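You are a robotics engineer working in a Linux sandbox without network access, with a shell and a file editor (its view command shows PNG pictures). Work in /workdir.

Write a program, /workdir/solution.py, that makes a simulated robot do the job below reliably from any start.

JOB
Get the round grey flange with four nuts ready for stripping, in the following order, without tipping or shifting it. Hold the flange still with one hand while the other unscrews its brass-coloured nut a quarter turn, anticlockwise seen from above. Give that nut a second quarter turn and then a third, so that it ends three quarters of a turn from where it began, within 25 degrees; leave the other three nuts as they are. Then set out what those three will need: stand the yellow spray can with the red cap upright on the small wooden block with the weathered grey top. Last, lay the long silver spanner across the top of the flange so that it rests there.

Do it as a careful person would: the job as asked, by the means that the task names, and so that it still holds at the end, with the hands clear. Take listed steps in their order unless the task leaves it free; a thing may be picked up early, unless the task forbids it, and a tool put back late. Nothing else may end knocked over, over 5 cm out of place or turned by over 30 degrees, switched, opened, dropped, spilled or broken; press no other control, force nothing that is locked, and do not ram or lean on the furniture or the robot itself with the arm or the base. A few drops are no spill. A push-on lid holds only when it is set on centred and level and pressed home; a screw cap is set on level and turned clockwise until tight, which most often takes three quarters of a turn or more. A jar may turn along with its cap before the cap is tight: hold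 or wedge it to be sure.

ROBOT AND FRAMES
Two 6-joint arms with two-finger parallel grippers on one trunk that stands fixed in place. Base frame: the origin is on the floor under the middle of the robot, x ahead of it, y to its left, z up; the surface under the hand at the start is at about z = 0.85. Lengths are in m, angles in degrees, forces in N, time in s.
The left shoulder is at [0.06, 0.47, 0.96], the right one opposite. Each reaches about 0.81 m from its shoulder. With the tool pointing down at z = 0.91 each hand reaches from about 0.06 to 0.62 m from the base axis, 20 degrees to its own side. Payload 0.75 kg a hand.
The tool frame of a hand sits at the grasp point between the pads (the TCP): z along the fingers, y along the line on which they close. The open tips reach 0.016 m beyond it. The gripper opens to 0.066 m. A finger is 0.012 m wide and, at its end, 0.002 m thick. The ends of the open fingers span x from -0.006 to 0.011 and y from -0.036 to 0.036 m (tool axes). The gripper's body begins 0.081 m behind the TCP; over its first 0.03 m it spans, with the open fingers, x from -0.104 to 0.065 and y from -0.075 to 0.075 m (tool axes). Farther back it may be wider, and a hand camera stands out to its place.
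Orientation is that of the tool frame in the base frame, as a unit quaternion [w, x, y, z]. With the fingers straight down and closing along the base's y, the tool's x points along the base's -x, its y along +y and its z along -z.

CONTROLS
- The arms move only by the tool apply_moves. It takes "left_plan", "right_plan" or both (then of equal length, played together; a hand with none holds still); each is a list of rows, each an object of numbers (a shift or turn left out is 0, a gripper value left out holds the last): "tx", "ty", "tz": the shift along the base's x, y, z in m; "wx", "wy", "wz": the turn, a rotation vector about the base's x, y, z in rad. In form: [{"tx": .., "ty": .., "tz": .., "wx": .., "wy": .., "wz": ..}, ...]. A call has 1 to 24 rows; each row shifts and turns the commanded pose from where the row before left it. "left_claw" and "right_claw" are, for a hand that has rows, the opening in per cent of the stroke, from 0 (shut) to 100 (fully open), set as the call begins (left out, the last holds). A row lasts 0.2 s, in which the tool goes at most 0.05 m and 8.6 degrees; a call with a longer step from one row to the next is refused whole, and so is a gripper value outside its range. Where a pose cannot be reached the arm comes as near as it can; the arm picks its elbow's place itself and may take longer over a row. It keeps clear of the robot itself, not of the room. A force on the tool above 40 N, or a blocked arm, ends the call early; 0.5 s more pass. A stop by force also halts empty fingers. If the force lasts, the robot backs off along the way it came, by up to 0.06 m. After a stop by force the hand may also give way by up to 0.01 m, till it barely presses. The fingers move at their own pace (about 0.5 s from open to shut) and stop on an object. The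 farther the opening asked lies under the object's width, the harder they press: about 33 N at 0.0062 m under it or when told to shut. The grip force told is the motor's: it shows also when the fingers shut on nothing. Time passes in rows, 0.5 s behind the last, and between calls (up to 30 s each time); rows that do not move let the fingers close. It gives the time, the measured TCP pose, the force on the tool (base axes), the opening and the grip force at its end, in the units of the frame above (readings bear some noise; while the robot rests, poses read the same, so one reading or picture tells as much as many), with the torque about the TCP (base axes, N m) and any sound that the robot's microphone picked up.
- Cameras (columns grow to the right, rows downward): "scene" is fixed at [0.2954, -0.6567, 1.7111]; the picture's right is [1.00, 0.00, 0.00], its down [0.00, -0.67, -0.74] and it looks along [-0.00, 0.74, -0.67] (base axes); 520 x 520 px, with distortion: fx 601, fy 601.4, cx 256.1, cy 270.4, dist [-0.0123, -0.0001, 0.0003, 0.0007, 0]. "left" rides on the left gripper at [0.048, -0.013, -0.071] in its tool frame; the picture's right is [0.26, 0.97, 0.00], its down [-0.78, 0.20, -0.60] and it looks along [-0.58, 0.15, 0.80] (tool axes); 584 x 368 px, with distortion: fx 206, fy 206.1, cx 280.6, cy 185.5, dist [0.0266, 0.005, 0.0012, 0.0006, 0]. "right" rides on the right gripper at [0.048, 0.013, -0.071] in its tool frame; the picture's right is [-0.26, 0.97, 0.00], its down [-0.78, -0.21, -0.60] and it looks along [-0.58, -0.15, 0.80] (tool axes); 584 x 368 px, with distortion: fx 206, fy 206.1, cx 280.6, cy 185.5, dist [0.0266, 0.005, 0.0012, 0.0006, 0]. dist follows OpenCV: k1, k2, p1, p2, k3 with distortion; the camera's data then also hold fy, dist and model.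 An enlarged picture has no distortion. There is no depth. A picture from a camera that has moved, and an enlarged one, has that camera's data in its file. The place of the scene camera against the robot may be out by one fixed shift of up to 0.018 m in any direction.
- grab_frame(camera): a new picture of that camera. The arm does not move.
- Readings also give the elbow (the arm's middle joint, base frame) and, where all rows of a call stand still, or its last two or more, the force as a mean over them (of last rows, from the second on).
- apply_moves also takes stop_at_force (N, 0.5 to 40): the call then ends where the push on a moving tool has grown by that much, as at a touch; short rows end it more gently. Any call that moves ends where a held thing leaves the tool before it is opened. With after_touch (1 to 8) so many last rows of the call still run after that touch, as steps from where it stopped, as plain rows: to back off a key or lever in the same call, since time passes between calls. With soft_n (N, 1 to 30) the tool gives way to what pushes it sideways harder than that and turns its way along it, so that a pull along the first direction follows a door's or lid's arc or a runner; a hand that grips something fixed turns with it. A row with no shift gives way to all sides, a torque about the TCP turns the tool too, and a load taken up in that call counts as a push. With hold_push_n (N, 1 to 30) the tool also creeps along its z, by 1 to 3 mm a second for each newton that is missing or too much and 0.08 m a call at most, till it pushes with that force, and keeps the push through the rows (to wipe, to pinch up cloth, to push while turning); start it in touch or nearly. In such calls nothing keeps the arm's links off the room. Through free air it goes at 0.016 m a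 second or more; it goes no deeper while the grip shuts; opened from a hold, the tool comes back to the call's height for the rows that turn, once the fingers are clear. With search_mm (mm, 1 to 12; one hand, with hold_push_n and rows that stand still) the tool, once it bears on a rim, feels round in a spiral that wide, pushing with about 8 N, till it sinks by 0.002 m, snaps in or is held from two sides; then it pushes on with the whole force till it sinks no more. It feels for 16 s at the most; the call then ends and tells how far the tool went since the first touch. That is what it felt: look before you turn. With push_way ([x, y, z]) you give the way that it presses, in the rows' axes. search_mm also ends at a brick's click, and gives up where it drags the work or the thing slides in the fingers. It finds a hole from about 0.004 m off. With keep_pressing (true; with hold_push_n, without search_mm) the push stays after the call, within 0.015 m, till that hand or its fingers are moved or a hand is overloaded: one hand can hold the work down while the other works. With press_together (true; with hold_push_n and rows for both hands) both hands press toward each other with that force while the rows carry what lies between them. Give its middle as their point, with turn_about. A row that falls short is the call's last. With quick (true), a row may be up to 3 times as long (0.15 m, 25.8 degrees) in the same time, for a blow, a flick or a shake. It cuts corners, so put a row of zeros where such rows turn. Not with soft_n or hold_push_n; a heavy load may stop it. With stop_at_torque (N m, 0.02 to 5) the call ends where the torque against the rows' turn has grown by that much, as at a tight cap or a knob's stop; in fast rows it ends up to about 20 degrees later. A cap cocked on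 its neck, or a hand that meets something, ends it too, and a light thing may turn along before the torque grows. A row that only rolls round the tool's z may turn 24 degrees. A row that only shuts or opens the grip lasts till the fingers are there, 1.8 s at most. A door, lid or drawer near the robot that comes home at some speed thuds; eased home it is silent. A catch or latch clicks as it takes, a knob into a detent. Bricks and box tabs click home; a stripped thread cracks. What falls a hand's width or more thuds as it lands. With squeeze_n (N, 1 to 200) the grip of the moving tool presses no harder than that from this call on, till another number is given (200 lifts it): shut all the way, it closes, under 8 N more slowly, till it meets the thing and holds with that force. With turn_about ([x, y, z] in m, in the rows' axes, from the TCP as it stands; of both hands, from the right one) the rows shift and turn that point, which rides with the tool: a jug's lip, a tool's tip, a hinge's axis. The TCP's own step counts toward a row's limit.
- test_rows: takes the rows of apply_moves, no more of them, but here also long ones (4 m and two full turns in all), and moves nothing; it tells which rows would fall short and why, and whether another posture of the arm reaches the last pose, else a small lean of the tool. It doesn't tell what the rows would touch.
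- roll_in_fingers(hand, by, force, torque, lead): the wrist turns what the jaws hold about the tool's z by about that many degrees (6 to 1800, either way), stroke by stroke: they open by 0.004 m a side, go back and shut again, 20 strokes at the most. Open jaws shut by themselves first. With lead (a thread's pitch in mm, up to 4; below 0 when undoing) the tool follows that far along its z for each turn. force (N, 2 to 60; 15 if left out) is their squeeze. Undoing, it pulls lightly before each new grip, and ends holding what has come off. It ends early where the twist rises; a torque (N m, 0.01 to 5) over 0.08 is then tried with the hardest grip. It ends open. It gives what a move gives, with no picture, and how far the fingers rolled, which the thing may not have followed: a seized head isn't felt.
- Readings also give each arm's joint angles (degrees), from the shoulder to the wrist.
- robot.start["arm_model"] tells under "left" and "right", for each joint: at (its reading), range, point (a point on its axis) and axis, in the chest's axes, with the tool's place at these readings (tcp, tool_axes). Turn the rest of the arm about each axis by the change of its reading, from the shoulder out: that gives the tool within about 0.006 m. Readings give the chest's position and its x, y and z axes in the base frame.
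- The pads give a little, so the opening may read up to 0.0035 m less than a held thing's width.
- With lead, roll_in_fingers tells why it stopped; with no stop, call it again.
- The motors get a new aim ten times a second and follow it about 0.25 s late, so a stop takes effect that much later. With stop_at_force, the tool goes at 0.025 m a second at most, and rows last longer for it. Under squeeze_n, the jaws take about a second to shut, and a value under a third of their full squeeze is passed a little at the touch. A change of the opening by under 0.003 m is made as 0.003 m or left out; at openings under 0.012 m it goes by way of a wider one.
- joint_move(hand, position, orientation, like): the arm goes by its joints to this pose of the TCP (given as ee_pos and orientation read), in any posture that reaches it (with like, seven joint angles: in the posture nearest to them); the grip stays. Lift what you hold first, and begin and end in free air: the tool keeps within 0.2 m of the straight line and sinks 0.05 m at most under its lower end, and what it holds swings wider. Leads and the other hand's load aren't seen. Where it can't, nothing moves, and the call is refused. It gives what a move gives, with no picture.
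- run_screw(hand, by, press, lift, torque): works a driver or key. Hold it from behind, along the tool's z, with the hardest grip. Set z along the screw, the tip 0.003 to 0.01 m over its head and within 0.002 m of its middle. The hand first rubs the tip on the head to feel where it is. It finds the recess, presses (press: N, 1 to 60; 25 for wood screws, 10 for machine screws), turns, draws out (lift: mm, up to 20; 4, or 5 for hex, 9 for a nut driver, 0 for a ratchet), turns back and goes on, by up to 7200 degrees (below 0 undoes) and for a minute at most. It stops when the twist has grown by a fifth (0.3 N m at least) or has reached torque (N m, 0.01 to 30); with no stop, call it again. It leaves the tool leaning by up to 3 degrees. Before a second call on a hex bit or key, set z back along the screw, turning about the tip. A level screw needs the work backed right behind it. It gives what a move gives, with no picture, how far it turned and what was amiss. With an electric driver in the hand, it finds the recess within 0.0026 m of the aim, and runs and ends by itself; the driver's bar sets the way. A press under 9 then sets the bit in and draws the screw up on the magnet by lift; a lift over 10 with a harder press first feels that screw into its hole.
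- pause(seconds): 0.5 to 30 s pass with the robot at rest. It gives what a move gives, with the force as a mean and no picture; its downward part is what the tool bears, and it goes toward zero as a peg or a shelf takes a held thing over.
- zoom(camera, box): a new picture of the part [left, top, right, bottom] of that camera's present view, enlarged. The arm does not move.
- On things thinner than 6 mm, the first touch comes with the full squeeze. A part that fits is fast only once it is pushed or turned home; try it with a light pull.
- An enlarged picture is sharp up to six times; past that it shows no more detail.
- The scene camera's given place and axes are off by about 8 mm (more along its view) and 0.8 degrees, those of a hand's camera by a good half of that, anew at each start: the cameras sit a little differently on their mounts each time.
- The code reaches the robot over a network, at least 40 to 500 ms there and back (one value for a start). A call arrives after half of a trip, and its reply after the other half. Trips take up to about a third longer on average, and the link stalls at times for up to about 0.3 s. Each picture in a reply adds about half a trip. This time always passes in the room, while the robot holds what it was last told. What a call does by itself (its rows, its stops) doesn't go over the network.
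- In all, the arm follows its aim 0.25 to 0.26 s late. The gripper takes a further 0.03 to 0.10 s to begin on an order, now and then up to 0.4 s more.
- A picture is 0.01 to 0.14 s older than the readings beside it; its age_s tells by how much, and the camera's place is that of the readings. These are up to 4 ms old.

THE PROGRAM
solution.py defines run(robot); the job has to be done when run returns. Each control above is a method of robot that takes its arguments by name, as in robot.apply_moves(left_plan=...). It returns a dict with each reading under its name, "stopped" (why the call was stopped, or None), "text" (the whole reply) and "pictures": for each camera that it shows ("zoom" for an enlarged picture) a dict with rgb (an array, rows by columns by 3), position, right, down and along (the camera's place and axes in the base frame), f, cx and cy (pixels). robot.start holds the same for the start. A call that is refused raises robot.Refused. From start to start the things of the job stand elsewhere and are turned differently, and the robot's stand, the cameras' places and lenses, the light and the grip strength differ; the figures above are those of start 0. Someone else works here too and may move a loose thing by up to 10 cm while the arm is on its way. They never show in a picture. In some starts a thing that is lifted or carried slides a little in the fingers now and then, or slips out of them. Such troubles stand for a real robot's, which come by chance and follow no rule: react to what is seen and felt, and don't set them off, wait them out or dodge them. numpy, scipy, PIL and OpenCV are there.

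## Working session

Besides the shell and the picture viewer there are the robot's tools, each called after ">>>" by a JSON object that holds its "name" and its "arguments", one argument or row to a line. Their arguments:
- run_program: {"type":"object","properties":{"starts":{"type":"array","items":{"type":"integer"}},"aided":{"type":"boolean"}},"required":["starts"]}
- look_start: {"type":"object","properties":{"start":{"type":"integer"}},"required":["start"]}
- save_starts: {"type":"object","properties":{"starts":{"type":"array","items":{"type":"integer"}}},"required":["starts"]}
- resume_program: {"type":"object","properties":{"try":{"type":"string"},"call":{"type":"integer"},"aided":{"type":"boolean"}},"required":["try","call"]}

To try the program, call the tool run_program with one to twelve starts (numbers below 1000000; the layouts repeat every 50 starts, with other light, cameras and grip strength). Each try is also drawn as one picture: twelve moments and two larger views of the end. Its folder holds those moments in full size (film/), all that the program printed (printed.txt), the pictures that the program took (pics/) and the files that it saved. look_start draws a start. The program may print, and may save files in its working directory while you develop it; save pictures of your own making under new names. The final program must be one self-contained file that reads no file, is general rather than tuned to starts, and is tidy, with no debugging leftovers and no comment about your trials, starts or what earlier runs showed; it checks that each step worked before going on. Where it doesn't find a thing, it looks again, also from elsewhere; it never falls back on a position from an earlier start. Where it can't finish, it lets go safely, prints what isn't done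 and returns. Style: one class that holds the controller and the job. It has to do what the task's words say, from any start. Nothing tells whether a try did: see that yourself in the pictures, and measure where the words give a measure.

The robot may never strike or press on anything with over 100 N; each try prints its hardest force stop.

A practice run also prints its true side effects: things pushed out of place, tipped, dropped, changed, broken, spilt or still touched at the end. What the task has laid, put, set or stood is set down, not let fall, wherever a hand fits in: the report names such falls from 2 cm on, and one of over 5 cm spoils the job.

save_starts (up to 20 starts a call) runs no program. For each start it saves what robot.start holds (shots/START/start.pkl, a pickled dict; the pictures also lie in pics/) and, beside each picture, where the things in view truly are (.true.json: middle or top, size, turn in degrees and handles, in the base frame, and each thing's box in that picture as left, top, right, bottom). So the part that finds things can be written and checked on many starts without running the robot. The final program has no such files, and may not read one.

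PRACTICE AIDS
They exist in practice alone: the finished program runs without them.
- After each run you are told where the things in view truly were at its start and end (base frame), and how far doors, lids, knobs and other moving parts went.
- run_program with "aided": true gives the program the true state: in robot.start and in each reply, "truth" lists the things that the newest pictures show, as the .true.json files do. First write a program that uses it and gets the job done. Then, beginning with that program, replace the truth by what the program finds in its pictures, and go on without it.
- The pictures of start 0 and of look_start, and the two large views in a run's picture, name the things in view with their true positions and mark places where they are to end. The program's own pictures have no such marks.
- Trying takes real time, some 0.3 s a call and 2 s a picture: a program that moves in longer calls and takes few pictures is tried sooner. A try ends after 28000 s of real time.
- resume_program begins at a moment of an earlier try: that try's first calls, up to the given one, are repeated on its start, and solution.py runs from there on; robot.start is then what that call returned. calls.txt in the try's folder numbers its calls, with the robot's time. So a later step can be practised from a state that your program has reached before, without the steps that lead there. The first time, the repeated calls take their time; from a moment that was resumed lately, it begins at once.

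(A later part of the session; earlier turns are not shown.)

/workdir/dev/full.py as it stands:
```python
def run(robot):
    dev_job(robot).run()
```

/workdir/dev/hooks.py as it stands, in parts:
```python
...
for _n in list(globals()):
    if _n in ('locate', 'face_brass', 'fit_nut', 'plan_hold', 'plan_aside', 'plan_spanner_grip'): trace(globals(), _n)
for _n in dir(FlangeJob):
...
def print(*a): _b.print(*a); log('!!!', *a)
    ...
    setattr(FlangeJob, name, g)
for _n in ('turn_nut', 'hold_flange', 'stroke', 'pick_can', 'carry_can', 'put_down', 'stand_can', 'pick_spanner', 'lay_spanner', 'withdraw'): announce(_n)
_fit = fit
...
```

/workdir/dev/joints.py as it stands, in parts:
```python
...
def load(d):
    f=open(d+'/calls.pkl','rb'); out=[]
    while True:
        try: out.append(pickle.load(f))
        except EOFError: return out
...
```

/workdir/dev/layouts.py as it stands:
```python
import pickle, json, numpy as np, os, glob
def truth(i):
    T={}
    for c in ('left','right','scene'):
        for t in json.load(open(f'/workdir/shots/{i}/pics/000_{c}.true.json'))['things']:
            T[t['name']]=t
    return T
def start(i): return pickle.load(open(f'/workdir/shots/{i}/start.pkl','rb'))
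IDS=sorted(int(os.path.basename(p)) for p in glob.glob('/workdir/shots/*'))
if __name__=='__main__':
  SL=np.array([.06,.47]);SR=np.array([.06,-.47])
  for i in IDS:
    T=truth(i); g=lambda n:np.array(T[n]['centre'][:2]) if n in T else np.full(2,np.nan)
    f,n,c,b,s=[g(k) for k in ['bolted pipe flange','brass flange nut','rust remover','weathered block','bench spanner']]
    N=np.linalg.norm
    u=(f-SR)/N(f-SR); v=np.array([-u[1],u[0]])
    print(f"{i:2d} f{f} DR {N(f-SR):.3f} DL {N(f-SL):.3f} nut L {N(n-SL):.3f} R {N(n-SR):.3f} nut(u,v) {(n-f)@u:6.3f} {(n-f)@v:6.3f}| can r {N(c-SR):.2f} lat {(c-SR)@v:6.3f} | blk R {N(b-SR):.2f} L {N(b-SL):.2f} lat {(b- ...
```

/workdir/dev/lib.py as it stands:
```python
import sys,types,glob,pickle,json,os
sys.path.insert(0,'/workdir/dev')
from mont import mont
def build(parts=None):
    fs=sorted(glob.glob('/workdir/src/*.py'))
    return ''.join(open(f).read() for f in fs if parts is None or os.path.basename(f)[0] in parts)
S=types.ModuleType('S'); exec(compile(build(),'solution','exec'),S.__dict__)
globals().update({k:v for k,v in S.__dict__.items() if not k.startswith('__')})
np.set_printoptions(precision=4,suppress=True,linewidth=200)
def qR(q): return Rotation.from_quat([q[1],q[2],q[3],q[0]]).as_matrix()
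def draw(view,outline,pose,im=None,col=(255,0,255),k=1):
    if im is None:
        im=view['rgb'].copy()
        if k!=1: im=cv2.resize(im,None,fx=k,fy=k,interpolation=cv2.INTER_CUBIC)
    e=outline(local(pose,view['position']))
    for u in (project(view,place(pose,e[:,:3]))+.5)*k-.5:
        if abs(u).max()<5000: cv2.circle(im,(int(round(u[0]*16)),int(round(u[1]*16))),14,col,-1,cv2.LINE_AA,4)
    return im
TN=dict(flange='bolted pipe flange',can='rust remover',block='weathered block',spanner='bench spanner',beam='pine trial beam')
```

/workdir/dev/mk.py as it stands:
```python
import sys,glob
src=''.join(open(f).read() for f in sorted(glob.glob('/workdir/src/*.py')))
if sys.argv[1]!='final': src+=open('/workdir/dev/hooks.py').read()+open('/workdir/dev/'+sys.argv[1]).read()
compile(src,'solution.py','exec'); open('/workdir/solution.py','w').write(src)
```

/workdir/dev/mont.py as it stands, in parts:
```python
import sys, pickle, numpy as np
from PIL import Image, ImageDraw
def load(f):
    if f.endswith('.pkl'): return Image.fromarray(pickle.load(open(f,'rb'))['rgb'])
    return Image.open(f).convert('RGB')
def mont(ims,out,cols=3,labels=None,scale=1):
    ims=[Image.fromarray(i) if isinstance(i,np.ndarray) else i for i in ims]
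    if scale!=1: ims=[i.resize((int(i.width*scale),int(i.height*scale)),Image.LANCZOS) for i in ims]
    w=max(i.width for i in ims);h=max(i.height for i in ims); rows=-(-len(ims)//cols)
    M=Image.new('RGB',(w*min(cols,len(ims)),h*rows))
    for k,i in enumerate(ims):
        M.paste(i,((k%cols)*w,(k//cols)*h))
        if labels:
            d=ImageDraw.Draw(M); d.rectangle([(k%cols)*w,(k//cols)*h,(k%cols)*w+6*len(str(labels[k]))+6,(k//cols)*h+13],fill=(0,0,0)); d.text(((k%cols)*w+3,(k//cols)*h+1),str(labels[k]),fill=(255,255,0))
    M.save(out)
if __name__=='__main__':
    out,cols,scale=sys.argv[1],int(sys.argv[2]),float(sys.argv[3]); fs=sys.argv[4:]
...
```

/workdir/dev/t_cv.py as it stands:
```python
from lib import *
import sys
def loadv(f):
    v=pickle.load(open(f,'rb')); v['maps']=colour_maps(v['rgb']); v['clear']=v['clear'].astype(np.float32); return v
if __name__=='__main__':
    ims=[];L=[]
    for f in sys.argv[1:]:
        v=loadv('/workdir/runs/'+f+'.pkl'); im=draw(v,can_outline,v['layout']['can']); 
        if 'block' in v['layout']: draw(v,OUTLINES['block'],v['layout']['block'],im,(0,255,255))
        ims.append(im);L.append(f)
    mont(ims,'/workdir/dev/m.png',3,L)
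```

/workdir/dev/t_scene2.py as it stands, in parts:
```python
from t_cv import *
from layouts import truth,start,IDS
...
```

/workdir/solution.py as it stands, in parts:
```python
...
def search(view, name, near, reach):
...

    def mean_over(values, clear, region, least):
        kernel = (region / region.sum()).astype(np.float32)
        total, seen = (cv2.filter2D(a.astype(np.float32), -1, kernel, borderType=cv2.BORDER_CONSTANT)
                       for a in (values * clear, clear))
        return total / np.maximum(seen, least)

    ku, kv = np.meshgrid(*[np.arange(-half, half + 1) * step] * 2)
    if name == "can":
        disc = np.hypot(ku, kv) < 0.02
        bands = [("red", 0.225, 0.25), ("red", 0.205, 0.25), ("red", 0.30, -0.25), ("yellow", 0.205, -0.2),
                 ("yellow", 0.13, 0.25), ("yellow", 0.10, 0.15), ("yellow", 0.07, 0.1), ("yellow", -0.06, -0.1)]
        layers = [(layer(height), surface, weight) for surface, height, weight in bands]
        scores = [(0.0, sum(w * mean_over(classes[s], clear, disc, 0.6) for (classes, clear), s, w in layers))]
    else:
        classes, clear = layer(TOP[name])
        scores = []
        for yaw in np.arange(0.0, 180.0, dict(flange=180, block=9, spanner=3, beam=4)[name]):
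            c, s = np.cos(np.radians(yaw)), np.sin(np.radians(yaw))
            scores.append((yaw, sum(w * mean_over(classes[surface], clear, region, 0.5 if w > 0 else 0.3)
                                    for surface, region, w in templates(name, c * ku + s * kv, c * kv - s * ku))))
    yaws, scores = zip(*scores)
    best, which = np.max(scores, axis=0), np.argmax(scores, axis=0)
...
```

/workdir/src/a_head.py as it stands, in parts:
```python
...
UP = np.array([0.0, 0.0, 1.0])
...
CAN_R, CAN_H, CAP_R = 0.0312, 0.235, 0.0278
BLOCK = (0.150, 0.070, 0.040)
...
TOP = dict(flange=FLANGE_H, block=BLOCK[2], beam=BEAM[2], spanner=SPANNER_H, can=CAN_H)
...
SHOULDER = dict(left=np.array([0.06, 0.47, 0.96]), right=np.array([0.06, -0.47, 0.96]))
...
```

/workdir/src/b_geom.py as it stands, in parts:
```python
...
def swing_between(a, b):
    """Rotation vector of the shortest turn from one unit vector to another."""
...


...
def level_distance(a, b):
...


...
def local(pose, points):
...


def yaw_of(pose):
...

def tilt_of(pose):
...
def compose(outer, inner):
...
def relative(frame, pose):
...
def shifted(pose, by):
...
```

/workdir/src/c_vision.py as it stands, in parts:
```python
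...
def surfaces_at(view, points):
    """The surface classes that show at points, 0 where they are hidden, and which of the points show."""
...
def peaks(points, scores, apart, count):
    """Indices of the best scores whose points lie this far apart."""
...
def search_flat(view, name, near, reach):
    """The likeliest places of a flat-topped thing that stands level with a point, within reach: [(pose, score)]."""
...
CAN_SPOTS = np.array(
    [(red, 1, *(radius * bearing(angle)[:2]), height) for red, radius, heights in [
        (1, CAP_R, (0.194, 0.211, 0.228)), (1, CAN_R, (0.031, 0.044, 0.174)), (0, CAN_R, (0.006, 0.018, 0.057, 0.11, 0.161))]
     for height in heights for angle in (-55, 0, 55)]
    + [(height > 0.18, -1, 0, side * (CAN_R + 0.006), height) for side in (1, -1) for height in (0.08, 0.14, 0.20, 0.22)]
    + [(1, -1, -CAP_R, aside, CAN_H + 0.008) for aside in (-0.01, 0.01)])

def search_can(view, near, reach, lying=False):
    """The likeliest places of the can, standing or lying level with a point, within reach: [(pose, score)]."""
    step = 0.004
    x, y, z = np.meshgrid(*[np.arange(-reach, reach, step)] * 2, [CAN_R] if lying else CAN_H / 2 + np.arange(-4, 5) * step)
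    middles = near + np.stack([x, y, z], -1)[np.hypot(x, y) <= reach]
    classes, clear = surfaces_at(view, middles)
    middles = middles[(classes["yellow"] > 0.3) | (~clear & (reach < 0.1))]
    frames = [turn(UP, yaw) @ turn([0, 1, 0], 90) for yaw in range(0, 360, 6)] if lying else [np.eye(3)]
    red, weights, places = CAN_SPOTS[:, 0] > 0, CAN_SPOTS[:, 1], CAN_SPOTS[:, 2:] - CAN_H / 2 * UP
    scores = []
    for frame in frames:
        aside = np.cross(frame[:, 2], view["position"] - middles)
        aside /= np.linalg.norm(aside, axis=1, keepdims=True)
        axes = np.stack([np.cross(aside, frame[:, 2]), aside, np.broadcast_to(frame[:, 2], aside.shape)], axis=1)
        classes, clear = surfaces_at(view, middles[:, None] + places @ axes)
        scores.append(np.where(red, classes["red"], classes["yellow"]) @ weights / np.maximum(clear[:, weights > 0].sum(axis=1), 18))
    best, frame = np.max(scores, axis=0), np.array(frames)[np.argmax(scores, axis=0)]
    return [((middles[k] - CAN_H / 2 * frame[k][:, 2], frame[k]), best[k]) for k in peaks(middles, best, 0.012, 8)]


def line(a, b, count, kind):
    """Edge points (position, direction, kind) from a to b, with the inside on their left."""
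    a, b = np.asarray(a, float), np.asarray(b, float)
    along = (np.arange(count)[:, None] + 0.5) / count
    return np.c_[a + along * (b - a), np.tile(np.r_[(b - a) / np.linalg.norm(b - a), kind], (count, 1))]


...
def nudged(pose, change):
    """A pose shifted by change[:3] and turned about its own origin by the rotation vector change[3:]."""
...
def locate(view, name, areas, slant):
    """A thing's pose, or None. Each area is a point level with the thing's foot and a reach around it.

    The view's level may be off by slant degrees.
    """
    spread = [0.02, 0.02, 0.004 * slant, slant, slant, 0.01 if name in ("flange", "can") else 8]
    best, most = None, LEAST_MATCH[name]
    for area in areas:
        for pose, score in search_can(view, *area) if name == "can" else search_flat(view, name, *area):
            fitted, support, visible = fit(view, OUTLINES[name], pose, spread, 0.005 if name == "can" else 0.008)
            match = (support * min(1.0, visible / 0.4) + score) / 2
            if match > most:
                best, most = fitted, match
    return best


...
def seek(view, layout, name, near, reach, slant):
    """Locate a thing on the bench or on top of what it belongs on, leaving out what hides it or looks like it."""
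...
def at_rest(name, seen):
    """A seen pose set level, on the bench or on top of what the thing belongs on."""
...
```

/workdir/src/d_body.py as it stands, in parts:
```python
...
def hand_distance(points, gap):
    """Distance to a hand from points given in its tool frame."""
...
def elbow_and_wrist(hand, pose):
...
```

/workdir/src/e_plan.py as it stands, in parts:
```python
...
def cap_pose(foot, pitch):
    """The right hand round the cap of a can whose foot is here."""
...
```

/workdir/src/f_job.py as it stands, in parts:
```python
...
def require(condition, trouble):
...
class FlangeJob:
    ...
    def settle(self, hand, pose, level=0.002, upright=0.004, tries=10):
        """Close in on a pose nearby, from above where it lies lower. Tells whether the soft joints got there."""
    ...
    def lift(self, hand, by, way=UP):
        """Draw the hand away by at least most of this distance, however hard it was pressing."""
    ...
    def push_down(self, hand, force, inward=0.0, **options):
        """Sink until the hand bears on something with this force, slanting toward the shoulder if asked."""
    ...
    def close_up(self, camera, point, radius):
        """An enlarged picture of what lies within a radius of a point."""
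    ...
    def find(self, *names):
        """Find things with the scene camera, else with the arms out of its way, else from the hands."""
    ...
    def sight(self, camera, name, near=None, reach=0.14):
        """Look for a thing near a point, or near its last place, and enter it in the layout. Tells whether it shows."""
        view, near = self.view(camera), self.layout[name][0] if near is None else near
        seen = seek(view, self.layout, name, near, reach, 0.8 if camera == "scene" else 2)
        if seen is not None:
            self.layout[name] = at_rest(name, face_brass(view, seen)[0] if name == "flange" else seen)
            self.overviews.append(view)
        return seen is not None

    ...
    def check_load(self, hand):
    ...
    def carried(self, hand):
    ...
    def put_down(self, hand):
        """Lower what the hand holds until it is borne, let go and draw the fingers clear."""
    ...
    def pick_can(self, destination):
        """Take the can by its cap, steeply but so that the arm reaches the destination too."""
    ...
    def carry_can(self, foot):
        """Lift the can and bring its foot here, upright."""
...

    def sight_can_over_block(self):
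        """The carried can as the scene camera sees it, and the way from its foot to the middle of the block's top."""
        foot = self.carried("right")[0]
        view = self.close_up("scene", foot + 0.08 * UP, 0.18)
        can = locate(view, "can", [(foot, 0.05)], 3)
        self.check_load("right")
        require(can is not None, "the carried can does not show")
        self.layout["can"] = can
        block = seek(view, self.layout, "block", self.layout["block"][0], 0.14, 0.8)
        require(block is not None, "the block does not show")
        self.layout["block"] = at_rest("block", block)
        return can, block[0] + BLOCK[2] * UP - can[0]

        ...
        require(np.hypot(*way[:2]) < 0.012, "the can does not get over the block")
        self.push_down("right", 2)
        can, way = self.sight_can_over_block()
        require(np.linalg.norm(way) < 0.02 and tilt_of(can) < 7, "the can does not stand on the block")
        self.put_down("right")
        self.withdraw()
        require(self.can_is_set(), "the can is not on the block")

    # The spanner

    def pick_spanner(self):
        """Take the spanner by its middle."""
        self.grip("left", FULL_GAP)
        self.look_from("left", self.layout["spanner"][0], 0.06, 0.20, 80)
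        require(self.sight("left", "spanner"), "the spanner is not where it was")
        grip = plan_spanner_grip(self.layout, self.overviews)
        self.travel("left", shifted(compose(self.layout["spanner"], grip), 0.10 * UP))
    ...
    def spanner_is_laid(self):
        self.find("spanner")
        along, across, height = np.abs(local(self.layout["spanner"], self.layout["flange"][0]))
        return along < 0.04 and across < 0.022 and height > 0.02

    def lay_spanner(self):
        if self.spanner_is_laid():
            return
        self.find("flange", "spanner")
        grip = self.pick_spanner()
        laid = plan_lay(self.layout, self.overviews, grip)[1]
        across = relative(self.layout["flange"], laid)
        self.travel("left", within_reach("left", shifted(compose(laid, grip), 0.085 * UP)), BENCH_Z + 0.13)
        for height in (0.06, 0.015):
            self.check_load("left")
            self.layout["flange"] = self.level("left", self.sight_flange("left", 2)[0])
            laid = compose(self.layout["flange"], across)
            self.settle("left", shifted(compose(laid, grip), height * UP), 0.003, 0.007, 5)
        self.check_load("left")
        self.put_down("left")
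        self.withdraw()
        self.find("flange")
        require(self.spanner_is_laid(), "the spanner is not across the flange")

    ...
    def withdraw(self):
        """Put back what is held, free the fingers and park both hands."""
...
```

View /workdir/dev/m.png

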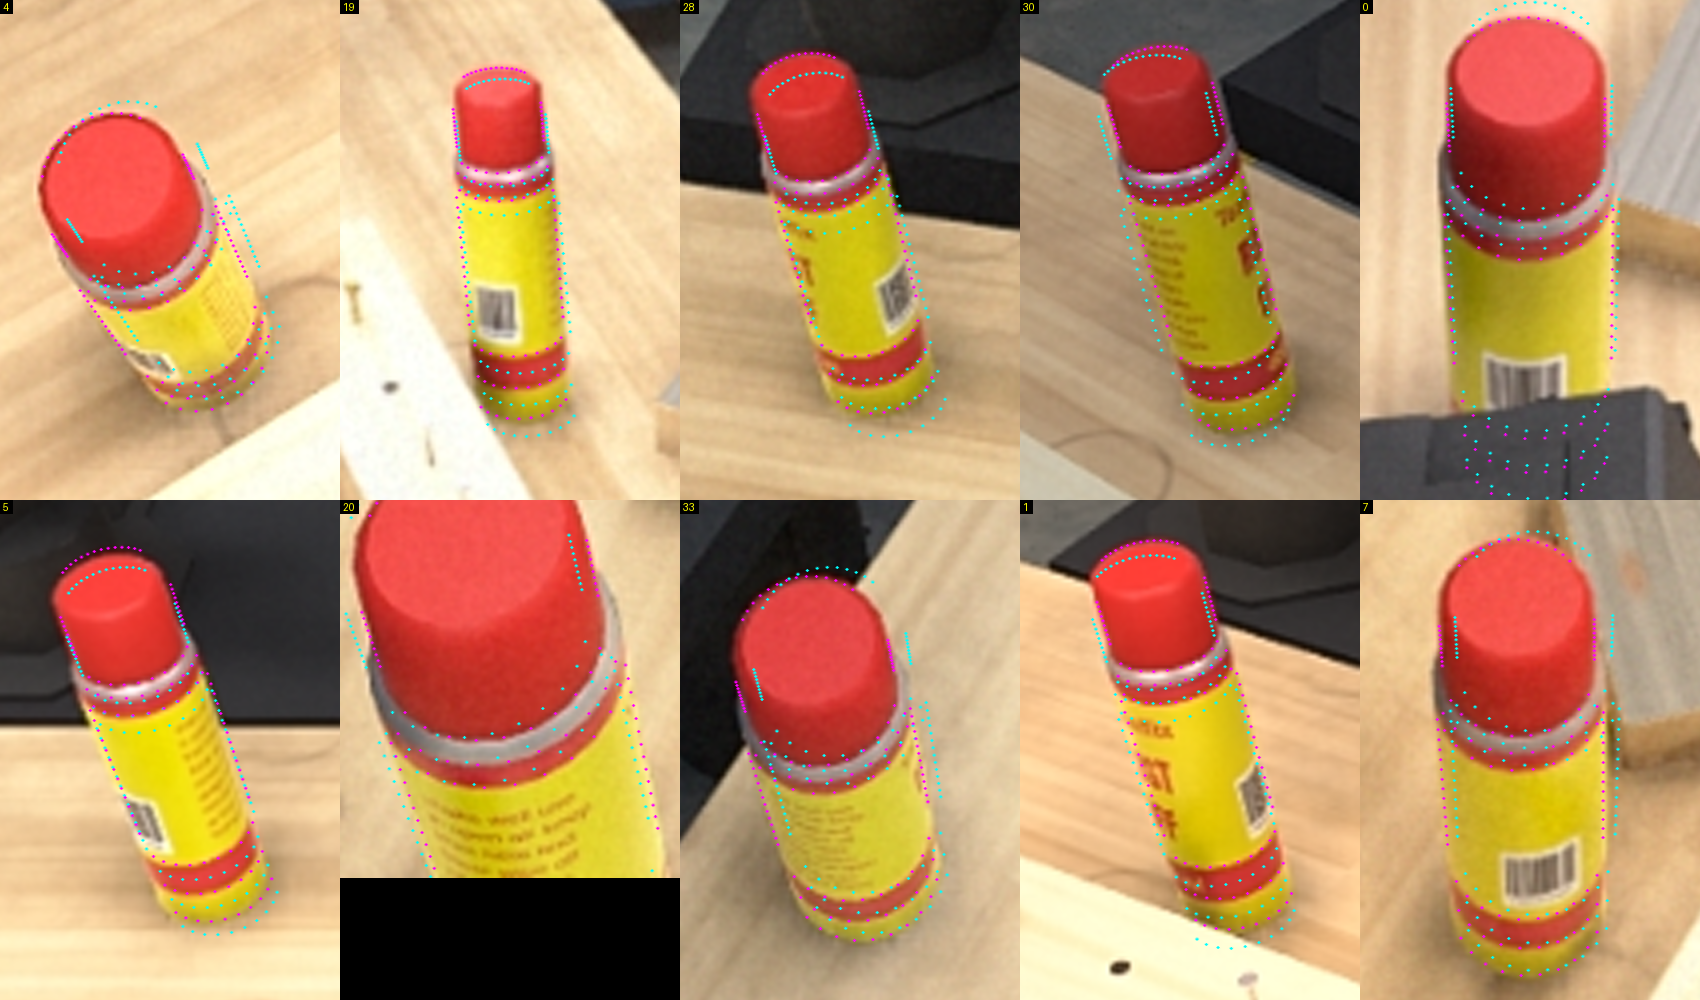

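```bash
cd /workdir/dev && python3 - <<'E'
from lib import *
from layouts import truth,start,IDS
LAY=pickle.load(open('/workdir/dev/lay.pkl','rb'))
for i in IDS:
    s=start(i); p=s['pictures']['scene']; T=LAY[i]; b=T['block'][0]+.04*UP
    eye=p['position']; d=eye-b
    hand=cap_pose(b+.02*UP,45)
    el,wr=elbow_and_wrist('right',hand)
    # clearance of line of sight to the foot from hand and arm
    los=np.linspace(b+.02*UP,eye,200)
    ch=hand_distance(local(hand,los),.055).min()
    arm=np.vstack([np.linspace(el,wr,20),np.linspace(SHOULDER['right'],el,20)])
    ca=np.linalg.norm(los[:,None]-arm[None],axis=2).min()-.04
    print(i,'cam',np.round(eye,2),'f',round(p['f']),'block',np.round(b[:2],2),round(yaw_of(T['block'])),'can',np.round(T['can'][0][:2],2),'elev',round(np.degrees(np.arcsin(d[2]/np.linalg.norm(d)))),'clear hand/arm',round(ch*1000),round(ca*1000),'dist R',round(level_distance(b,SHOULDER['right']),2),round(level_distance(T['can'][0],SHOULDER['right']),2), 'sp',np.round(T['spanner'][0][:2],2))
E
```

```text
0 cam [ 0.3  -0.66  1.71] f 601 block [ 0.38 -0.01] 68 can [ 0.29 -0.16] elev 51 clear hand/arm 63 82 dist R 0.56 0.39 sp [0.4  0.29]
1 cam [1.   0.45 1.64] f 483 block [ 0.29 -0.06] -178 can [ 0.42 -0.23] elev 41 clear hand/arm 130 318 dist R 0.47 0.44 sp [0.36 0.46]
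2 cam [0.73 0.51 1.78] f 578 block [ 0.26 -0.04] -119 can [ 0.34 -0.3 ] elev 51 clear hand/arm 108 293 dist R 0.48 0.32 sp [0.3 0.4]
3 cam [0.79 0.58 1.67] f 530 block [ 0.4  -0.03] 136 can [ 0.33 -0.28] elev 47 clear hand/arm 120 306 dist R 0.55 0.33 sp [0.32 0.44]
4 cam [ 0.73 -0.31  1.79] f 476 block [ 0.27 -0.09] -43 can [ 0.43 -0.32] elev 60 clear hand/arm 66 193 dist R 0.43 0.4 sp [0.32 0.42]
5 cam [1.08 0.09 1.71] f 475 block [ 0.28 -0.05] 157 can [ 0.34 -0.28] elev 45 clear hand/arm 111 291 dist R 0.48 0.34 sp [0.33 0.51]
6 cam [ 0.36 -0.58  1.8 ] f 709 block [0.37 0.06] 99 can [ 0.38 -0.21] elev 55 clear hand/arm 52 75 dist R 0.62 0.41 sp [0.24 0.3 ]
7 cam [ 0.71 -0.68  1.94] f 709 block [ 0.4  -0.09] -46 can [ 0.42 -0.24] elev 58 clear hand/arm 68 160 dist R 0.51 0.43 sp [0.32 0.36]
8 cam [0.99 0.21 1.8 ] f 438 block [ 0.35 -0.05] -166 can [ 0.34 -0.24] elev 53 clear hand/arm 96 279 dist R 0.51 0.37 sp [0.35 0.45]
9 cam [ 0.75 -0.24  1.66] f 613 block [ 0.34 -0.12] 167 can [ 0.34 -0.25] elev 61 clear hand/arm 65 218 dist R 0.45 0.36 sp [0.36 0.28]
10 cam [ 0.87 -0.28  1.67] f 634 block [ 0.38 -0.01] -171 can [ 0.43 -0.27] elev 54 clear hand/arm 84 223 dist R 0.56 0.43 sp [0.27 0.37]
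11 cam [ 0.9  -0.54  1.63] f 436 block [0.33 0.03] -6 can [ 0.39 -0.21] elev 43 clear hand/arm 117 232 dist R 0.57 0.42 sp [0.36 0.36]
12 cam [0.92 0.51 2.12] f 693 block [0.31 0.04] -108 can [ 0.31 -0.18] elev 58 clear hand/arm 84 263 dist R 0.57 0.38 sp [0.35 0.42]
13 cam [ 1.05 -0.33  1.57] f 448 block [ 0.3  -0.03] -46 can [ 0.38 -0.36] elev 40 clear hand/arm 121 276 dist R 0.5 0.34 sp [0.26 0.32]
14 cam [ 0.72 -0.6   1.48] f 644 block [ 0.28 -0.02] 29 can [ 0.29 -0.22] elev 39 clear hand/arm 128 230 dist R 0.5 0.34 sp [0.26 0.23]
15 cam [1.36 0.02 1.82] f 701 block [ 0.32 -0.13] 67 can [ 0.39 -0.37] elev 42 clear hand/arm 121 307 dist R 0.43 0.35 sp [0.39 0.24]
16 cam [1.2  0.1  1.88] f 709 block [ 0.33 -0.23] -111 can [ 0.46 -0.22] elev 47 clear hand/arm 116 303 dist R 0.36 0.47 sp [0.32 0.24]
17 cam [ 0.72 -0.53  1.58] f 497 block [ 0.36 -0.04] 16 can [ 0.36 -0.32] elev 49 clear hand/arm 103 203 dist R 0.53 0.34 sp [0.28 0.19]
18 cam [ 0.68 -0.69  1.57] f 635 block [0.38 0.  ] -51 can [ 0.37 -0.24] elev 42 clear hand/arm 123 207 dist R 0.57 0.39 sp [0.36 0.49]
19 cam [0.85 1.27 1.9 ] f 709 block [ 0.3  -0.18] -136 can [ 0.44 -0.24] elev 33 clear hand/arm 146 332 dist R 0.38 0.44 sp [0.32 0.25]
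20 cam [ 0.6  -0.53  1.64] f 658 block [ 0.42 -0.07] 13 can [ 0.39 -0.27] elev 56 clear hand/arm 66 152 dist R 0.54 0.39 sp [0.38 0.34]
21 cam [1.09 0.07 1.6 ] f 458 block [ 0.32 -0.16] 21 can [ 0.42 -0.3 ] elev 42 clear hand/arm 125 313 dist R 0.4 0.4 sp [0.35 0.42]
22 cam [ 0.96 -0.1   1.49] f 602 block [ 0.4  -0.15] 69 can [ 0.3  -0.23] elev 47 clear hand/arm 111 297 dist R 0.47 0.34 sp [0.26 0.24]
23 cam [0.82 0.54 1.77] f 512 block [0.37 0.06] 43 can [ 0.3  -0.25] elev 53 clear hand/arm 103 287 dist R 0.61 0.32 sp [0.43 0.44]
24 cam [0.56 0.71 1.51] f 557 block [ 0.27 -0.07] -127 can [ 0.37 -0.34] elev 37 clear hand/arm 143 329 dist R 0.45 0.34 sp [0.24 0.3 ]
25 cam [ 0.71 -0.32  1.55] f 549 block [ 0.26 -0.07] -150 can [ 0.44 -0.12] elev 52 clear hand/arm 91 218 dist R 0.45 0.51 sp [0.32 0.18]
26 cam [0.95 0.51 1.54] f 599 block [0.38 0.06] -36 can [ 0.35 -0.24] elev 42 clear hand/arm 129 317 dist R 0.62 0.37 sp [0.33 0.33]
27 cam [ 0.99 -0.13  1.75] f 428 block [ 0.26 -0.03] -95 can [ 0.36 -0.14] elev 50 clear hand/arm 96 255 dist R 0.49 0.45 sp [0.35 0.42]
28 cam [1.29 0.19 1.98] f 633 block [ 0.35 -0.01] -73 can [ 0.39 -0.36] elev 49 clear hand/arm 104 286 dist R 0.54 0.34 sp [0.36 0.41]
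29 cam [ 0.94 -0.04  1.74] f 515 block [ 0.3  -0.13] -67 can [ 0.36 -0.34] elev 53 clear hand/arm 93 271 dist R 0.41 0.33 sp [0.32 0.3 ]
30 cam [0.95 0.48 1.68] f 513 block [ 0.3  -0.05] -66 can [ 0.42 -0.31] elev 43 clear hand/arm 125 313 dist R 0.49 0.39 sp [0.37 0.39]
31 cam [ 1.03 -0.17  1.61] f 413 block [ 0.34 -0.06] -178 can [ 0.32 -0.23] elev 46 clear hand/arm 108 279 dist R 0.5 0.35 sp [0.32 0.43]
32 cam [ 0.67 -0.45  1.73] f 637 block [0.3 0. ] 79 can [ 0.34 -0.26] elev 55 clear hand/arm 76 166 dist R 0.53 0.34 sp [0.37 0.32]
33 cam [ 0.63 -0.55  2.02] f 709 block [ 0.4 -0.1] -74 can [ 0.33 -0.26] elev 66 clear hand/arm 37 127 dist R 0.51 0.34 sp [0.28 0.3 ]
34 cam [0.71 0.38 1.69] f 512 block [ 0.34 -0.1 ] 7 can [ 0.36 -0.32] elev 53 clear hand/arm 105 287 dist R 0.47 0.34 sp [0.33 0.19]
```

```bash
cd /workdir && python3 - <<'E'
p='src/c_vision.py'; s=open(p).read()
def rep(a,b,new):
    global s
    i=s.index(a); j=s.index(b,i); s=s[:i]+new+s[j:]
rep('def search_can(view','def line(a, b','''def search_can(view, near, reach, rise, frames):
    """The likeliest places of the can, its middle this high over a point and turned by one of these frames."""
    x, y, z = np.meshgrid(*[np.arange(-reach, reach, 0.004)] * 2, rise)
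    middles = near + np.stack([x, y, z], -1)[np.hypot(x, y) <= reach]
    if reach > 0.1:
        classes = surfaces_at(view, middles[:, None] + np.outer([0, 0.03, 0.09], frames[0][2, 2] * UP))[0]
        middles = middles[(classes["yellow"] + classes["red"]).max(axis=1) > 0.3]
    red, weights, places = CAN_SPOTS[:, 0] > 0, CAN_SPOTS[:, 1], CAN_SPOTS[:, 2:] - CAN_H / 2 * UP
    scores = []
    for frame in frames:
        aside = np.cross(frame[:, 2], view["position"] - middles)
        aside /= np.linalg.norm(aside, axis=1, keepdims=True)
        axes = np.stack([np.cross(aside, frame[:, 2]), aside, np.broadcast_to(frame[:, 2], aside.shape)], axis=1)
        classes, clear = surfaces_at(view, middles[:, None] + places @ axes)
        scores.append(np.where(red, classes["red"], classes["yellow"]) @ weights / np.maximum(clear[:, weights > 0].sum(axis=1), 18))
    best, frame = np.max(scores, axis=0), np.array(frames)[np.argmax(scores, axis=0)]
    return [((middles[k] - CAN_H / 2 * frame[k][:, 2], frame[k]), best[k]) for k in peaks(middles, best, 0.012, 8)]


''')
s=s.replace('''        for pose, score in search_can(view, *area) if name == "can" else search_flat(view, name, *area):
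''','''        if name == "can":
            rises = CAN_H / 2 + 0.004 * np.arange(-int(2 * slant - 1), int(2 * slant))
            candidates = search_can(view, *area, rises, [np.eye(3)])
        else:
            candidates = search_flat(view, name, *area)
        for pose, score in candidates:
''')
open(p,'w').write(s)

p='src/f_job.py'; s=open(p).read()
s=s.replace('''        view, near = self.view(camera), self.layout[name][0] if near is None else near
''','''        near = self.layout[name][0] if near is None else near
        view = self.close_up(camera, near + TOP[name] / 2 * UP, 0.18) if camera == "scene" else self.view(camera)
''')
rep('    def sight_can_over_block(self):','    # The spanner','''    def sight_can_over_block(self, touching):
        """The carried can as the scene camera sees it, and the way from its foot to the middle of the block's top."""
        foot = self.carried("right")[0]
        view = self.close_up("scene", foot + 0.08 * UP, 0.17)
        can = locate(view, "can", [(foot, 0.05)], 3)
        self.check_load("right")
        require(can is not None, "the carried can does not show")
        self.layout["can"] = can
        block = seek(view, self.layout, "block", self.layout["block"][0], 0.14, 0.8)
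        require(block is not None, "the block does not show")
        self.layout["block"], top = at_rest("block", block), block[0] + BLOCK[2] * UP
        if touching and abs(top[2] - can[0][2]) < 0.02:
            ray = can[0] - view["position"]
            can = shifted(can, ray * (top[2] - can[0][2]) / ray[2])
        return can, top - can[0]

    def can_is_set(self):
        self.find("can", "block")
        self.sight("scene", "can")
        along, across, height = np.abs(local(self.layout["block"], self.layout["can"][0]))
        return along < 0.05 and across < 0.02 and height > 0.02

    def stand_can(self):
        if self.can_is_set():
            return
        self.pick_can(self.layout["block"][0] + BLOCK[2] * UP)
        self.carry_can(self.layout["block"][0] + (BLOCK[2] + 0.025) * UP)
        touching = False
        for attempt in range(8):
            can, way = self.sight_can_over_block(touching)
            if touching and np.linalg.norm(way) < 0.007 + 0.001 * attempt and tilt_of(can) < 5:
                break
            upright = nudged(can, np.r_[way + 0.018 * UP, swing_between(can[1][:, 2], UP)])
            pose = compose(upright, relative(can, self.pose("right")))
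            if touching:
                self.lift("right", 0.015)
            self.settle("right", pose, 0.003, 0.006, 5)
            touching = np.hypot(*way[:2]) < 0.02
            if touching:
                self.push_down("right", 2)
        else:
            raise RuntimeError("the can does not get onto the block")
        self.put_down("right")
        self.withdraw()
        require(self.can_is_set(), "the can is not on the block")

''')
s=s.replace('''        self.find("spanner")
        along,''','''        self.find("flange", "spanner")
        self.sight("scene", "spanner")
        along,''')
s=s.replace('''        self.find("flange", "spanner")
        grip = self.pick_spanner()''','''        grip = self.pick_spanner()''')
s=s.replace('''        self.find("flange")
        require(self.spanner_is_laid()''','''        require(self.spanner_is_laid()''')
open(p,'w').write(s)
E
sed -i "s/if _n in ('locate',/if _n in ('locate', 'seekx',/; s/'put_down', 'stand_can'/'put_down', 'put_back', 'set_can_aside', 'stand_can'/" dev/hooks.py
cd dev && sed -i '/^    for f in (.v184/,$d' t_scene2.py && OMP_NUM_THREADS=1 python3 t_scene2.py | cut -d'|' -f1-3
```

```text
 0 |ca [ 0 -3 -2] -0 |bl [-2 -4  1] -0 
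 1 |ca [-11  -9   1] -0 |bl [-4 -1  0] -1 
 2 |ca [ -4 -12  -2] 0 |bl [-4 -3  0] 0 
 3 |ca [ -7 -16  -2] -0 |bl [ 1 -1  1] 1 
 4 |ca [ 2 -7 -1] 0 |bl [ 0 -6  0] 1 
 5 |ca [-10  -9   1] 0 |bl [-3 -3  0] -0 
 6 |ca [-4  0 -1] -0 |bl [-2  2  0] -0 
 7 |ca [-2 -3 -1] 0 |bl [-1 -5  0] 1 
 8 |ca [-3 -9  1] -0 |bl [ 1 -4  0] 0 
 9 |ca [-8 -2  0] -0 |bl [-2 -1  0] -1 
10 |ca [-7 -4 -4] 0 |bl [-1 -1  0] -1 
11 |ca [-8 -7  1] -0 |bl [-4 -5  1] 0 
12 |ca [-11  -6   0] 0 |bl [-4  1  1] -0 
13 |ca [-12  -6   1] -0 |bl [-6 -1  0] 0 
14 |ca [-7 -2 -1] 0 |bl [-3 -3  0] -1 
15 |ca [-11 -11   1] 0 |bl [-4 -3  0] -1 
16 |ca [-3 -6  0] 0 |bl [ 1 -5  0] 1 
17 |ca [-6 -4  1] -0 |bl [-2 -3  1] -1 
18 |ca [ 3 -7 -4] -0 |bl [ 3 -8  0] 0 
19 |ca [ -1 -22  -1] -0 |bl [-1 -6  0] -0 
20 |ca [ 3 -2  1] 0 |bl [ 4 -2  0] 0 
21 |ca [-20 -15   0] 0 |bl [-11  -4   1] -1 
22 |ca [-10  -3  -1] 0 |bl [ 1 -3  3] 0 
23 |ca [  5 -19   0] -0 |bl [ 4 -6  0] 2 
24 |ca [ -3 -14  -1] -0 |bl [-2 -1 -1] -1 
25 |ca [-5 -1 -2] 0 |bl [-8 -2  0] -0 
26 |ca [ -9 -10   0] -0 |bl [-1  1  2] 1 
27 |ca [-5 -4  1] -0 |bl [-4 -1  0] 1 
28 |ca [-15 -13   1] -0 |bl [-5 -2  1] -0 
29 |ca [-13  -9   0] -0 |bl [-7 -3  2] -1 
30 |ca [-13  -9  -3] -0 |bl [-4  3  0] -0 
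31 |ca [-6 -8  2] -0 |bl [ 0 -4  0] -0 
32 |ca [-3 -2  0] -0 |bl [-1 -2  1] -0 
33 |ca [-2 -5  0] 0 |bl [-1 -4  0] -0 
34 |ca [  0 -12  -2] -0 |bl [ 1 -3  0] 0 
```

```bash
cd /workdir && python3 dev/mk.py full.py && python3 -c "import ast,sys; ast.parse(open('solution.py').read())" && python3 -m pyflakes solution.py 2>/dev/null | head
```

```text
(no output)
```

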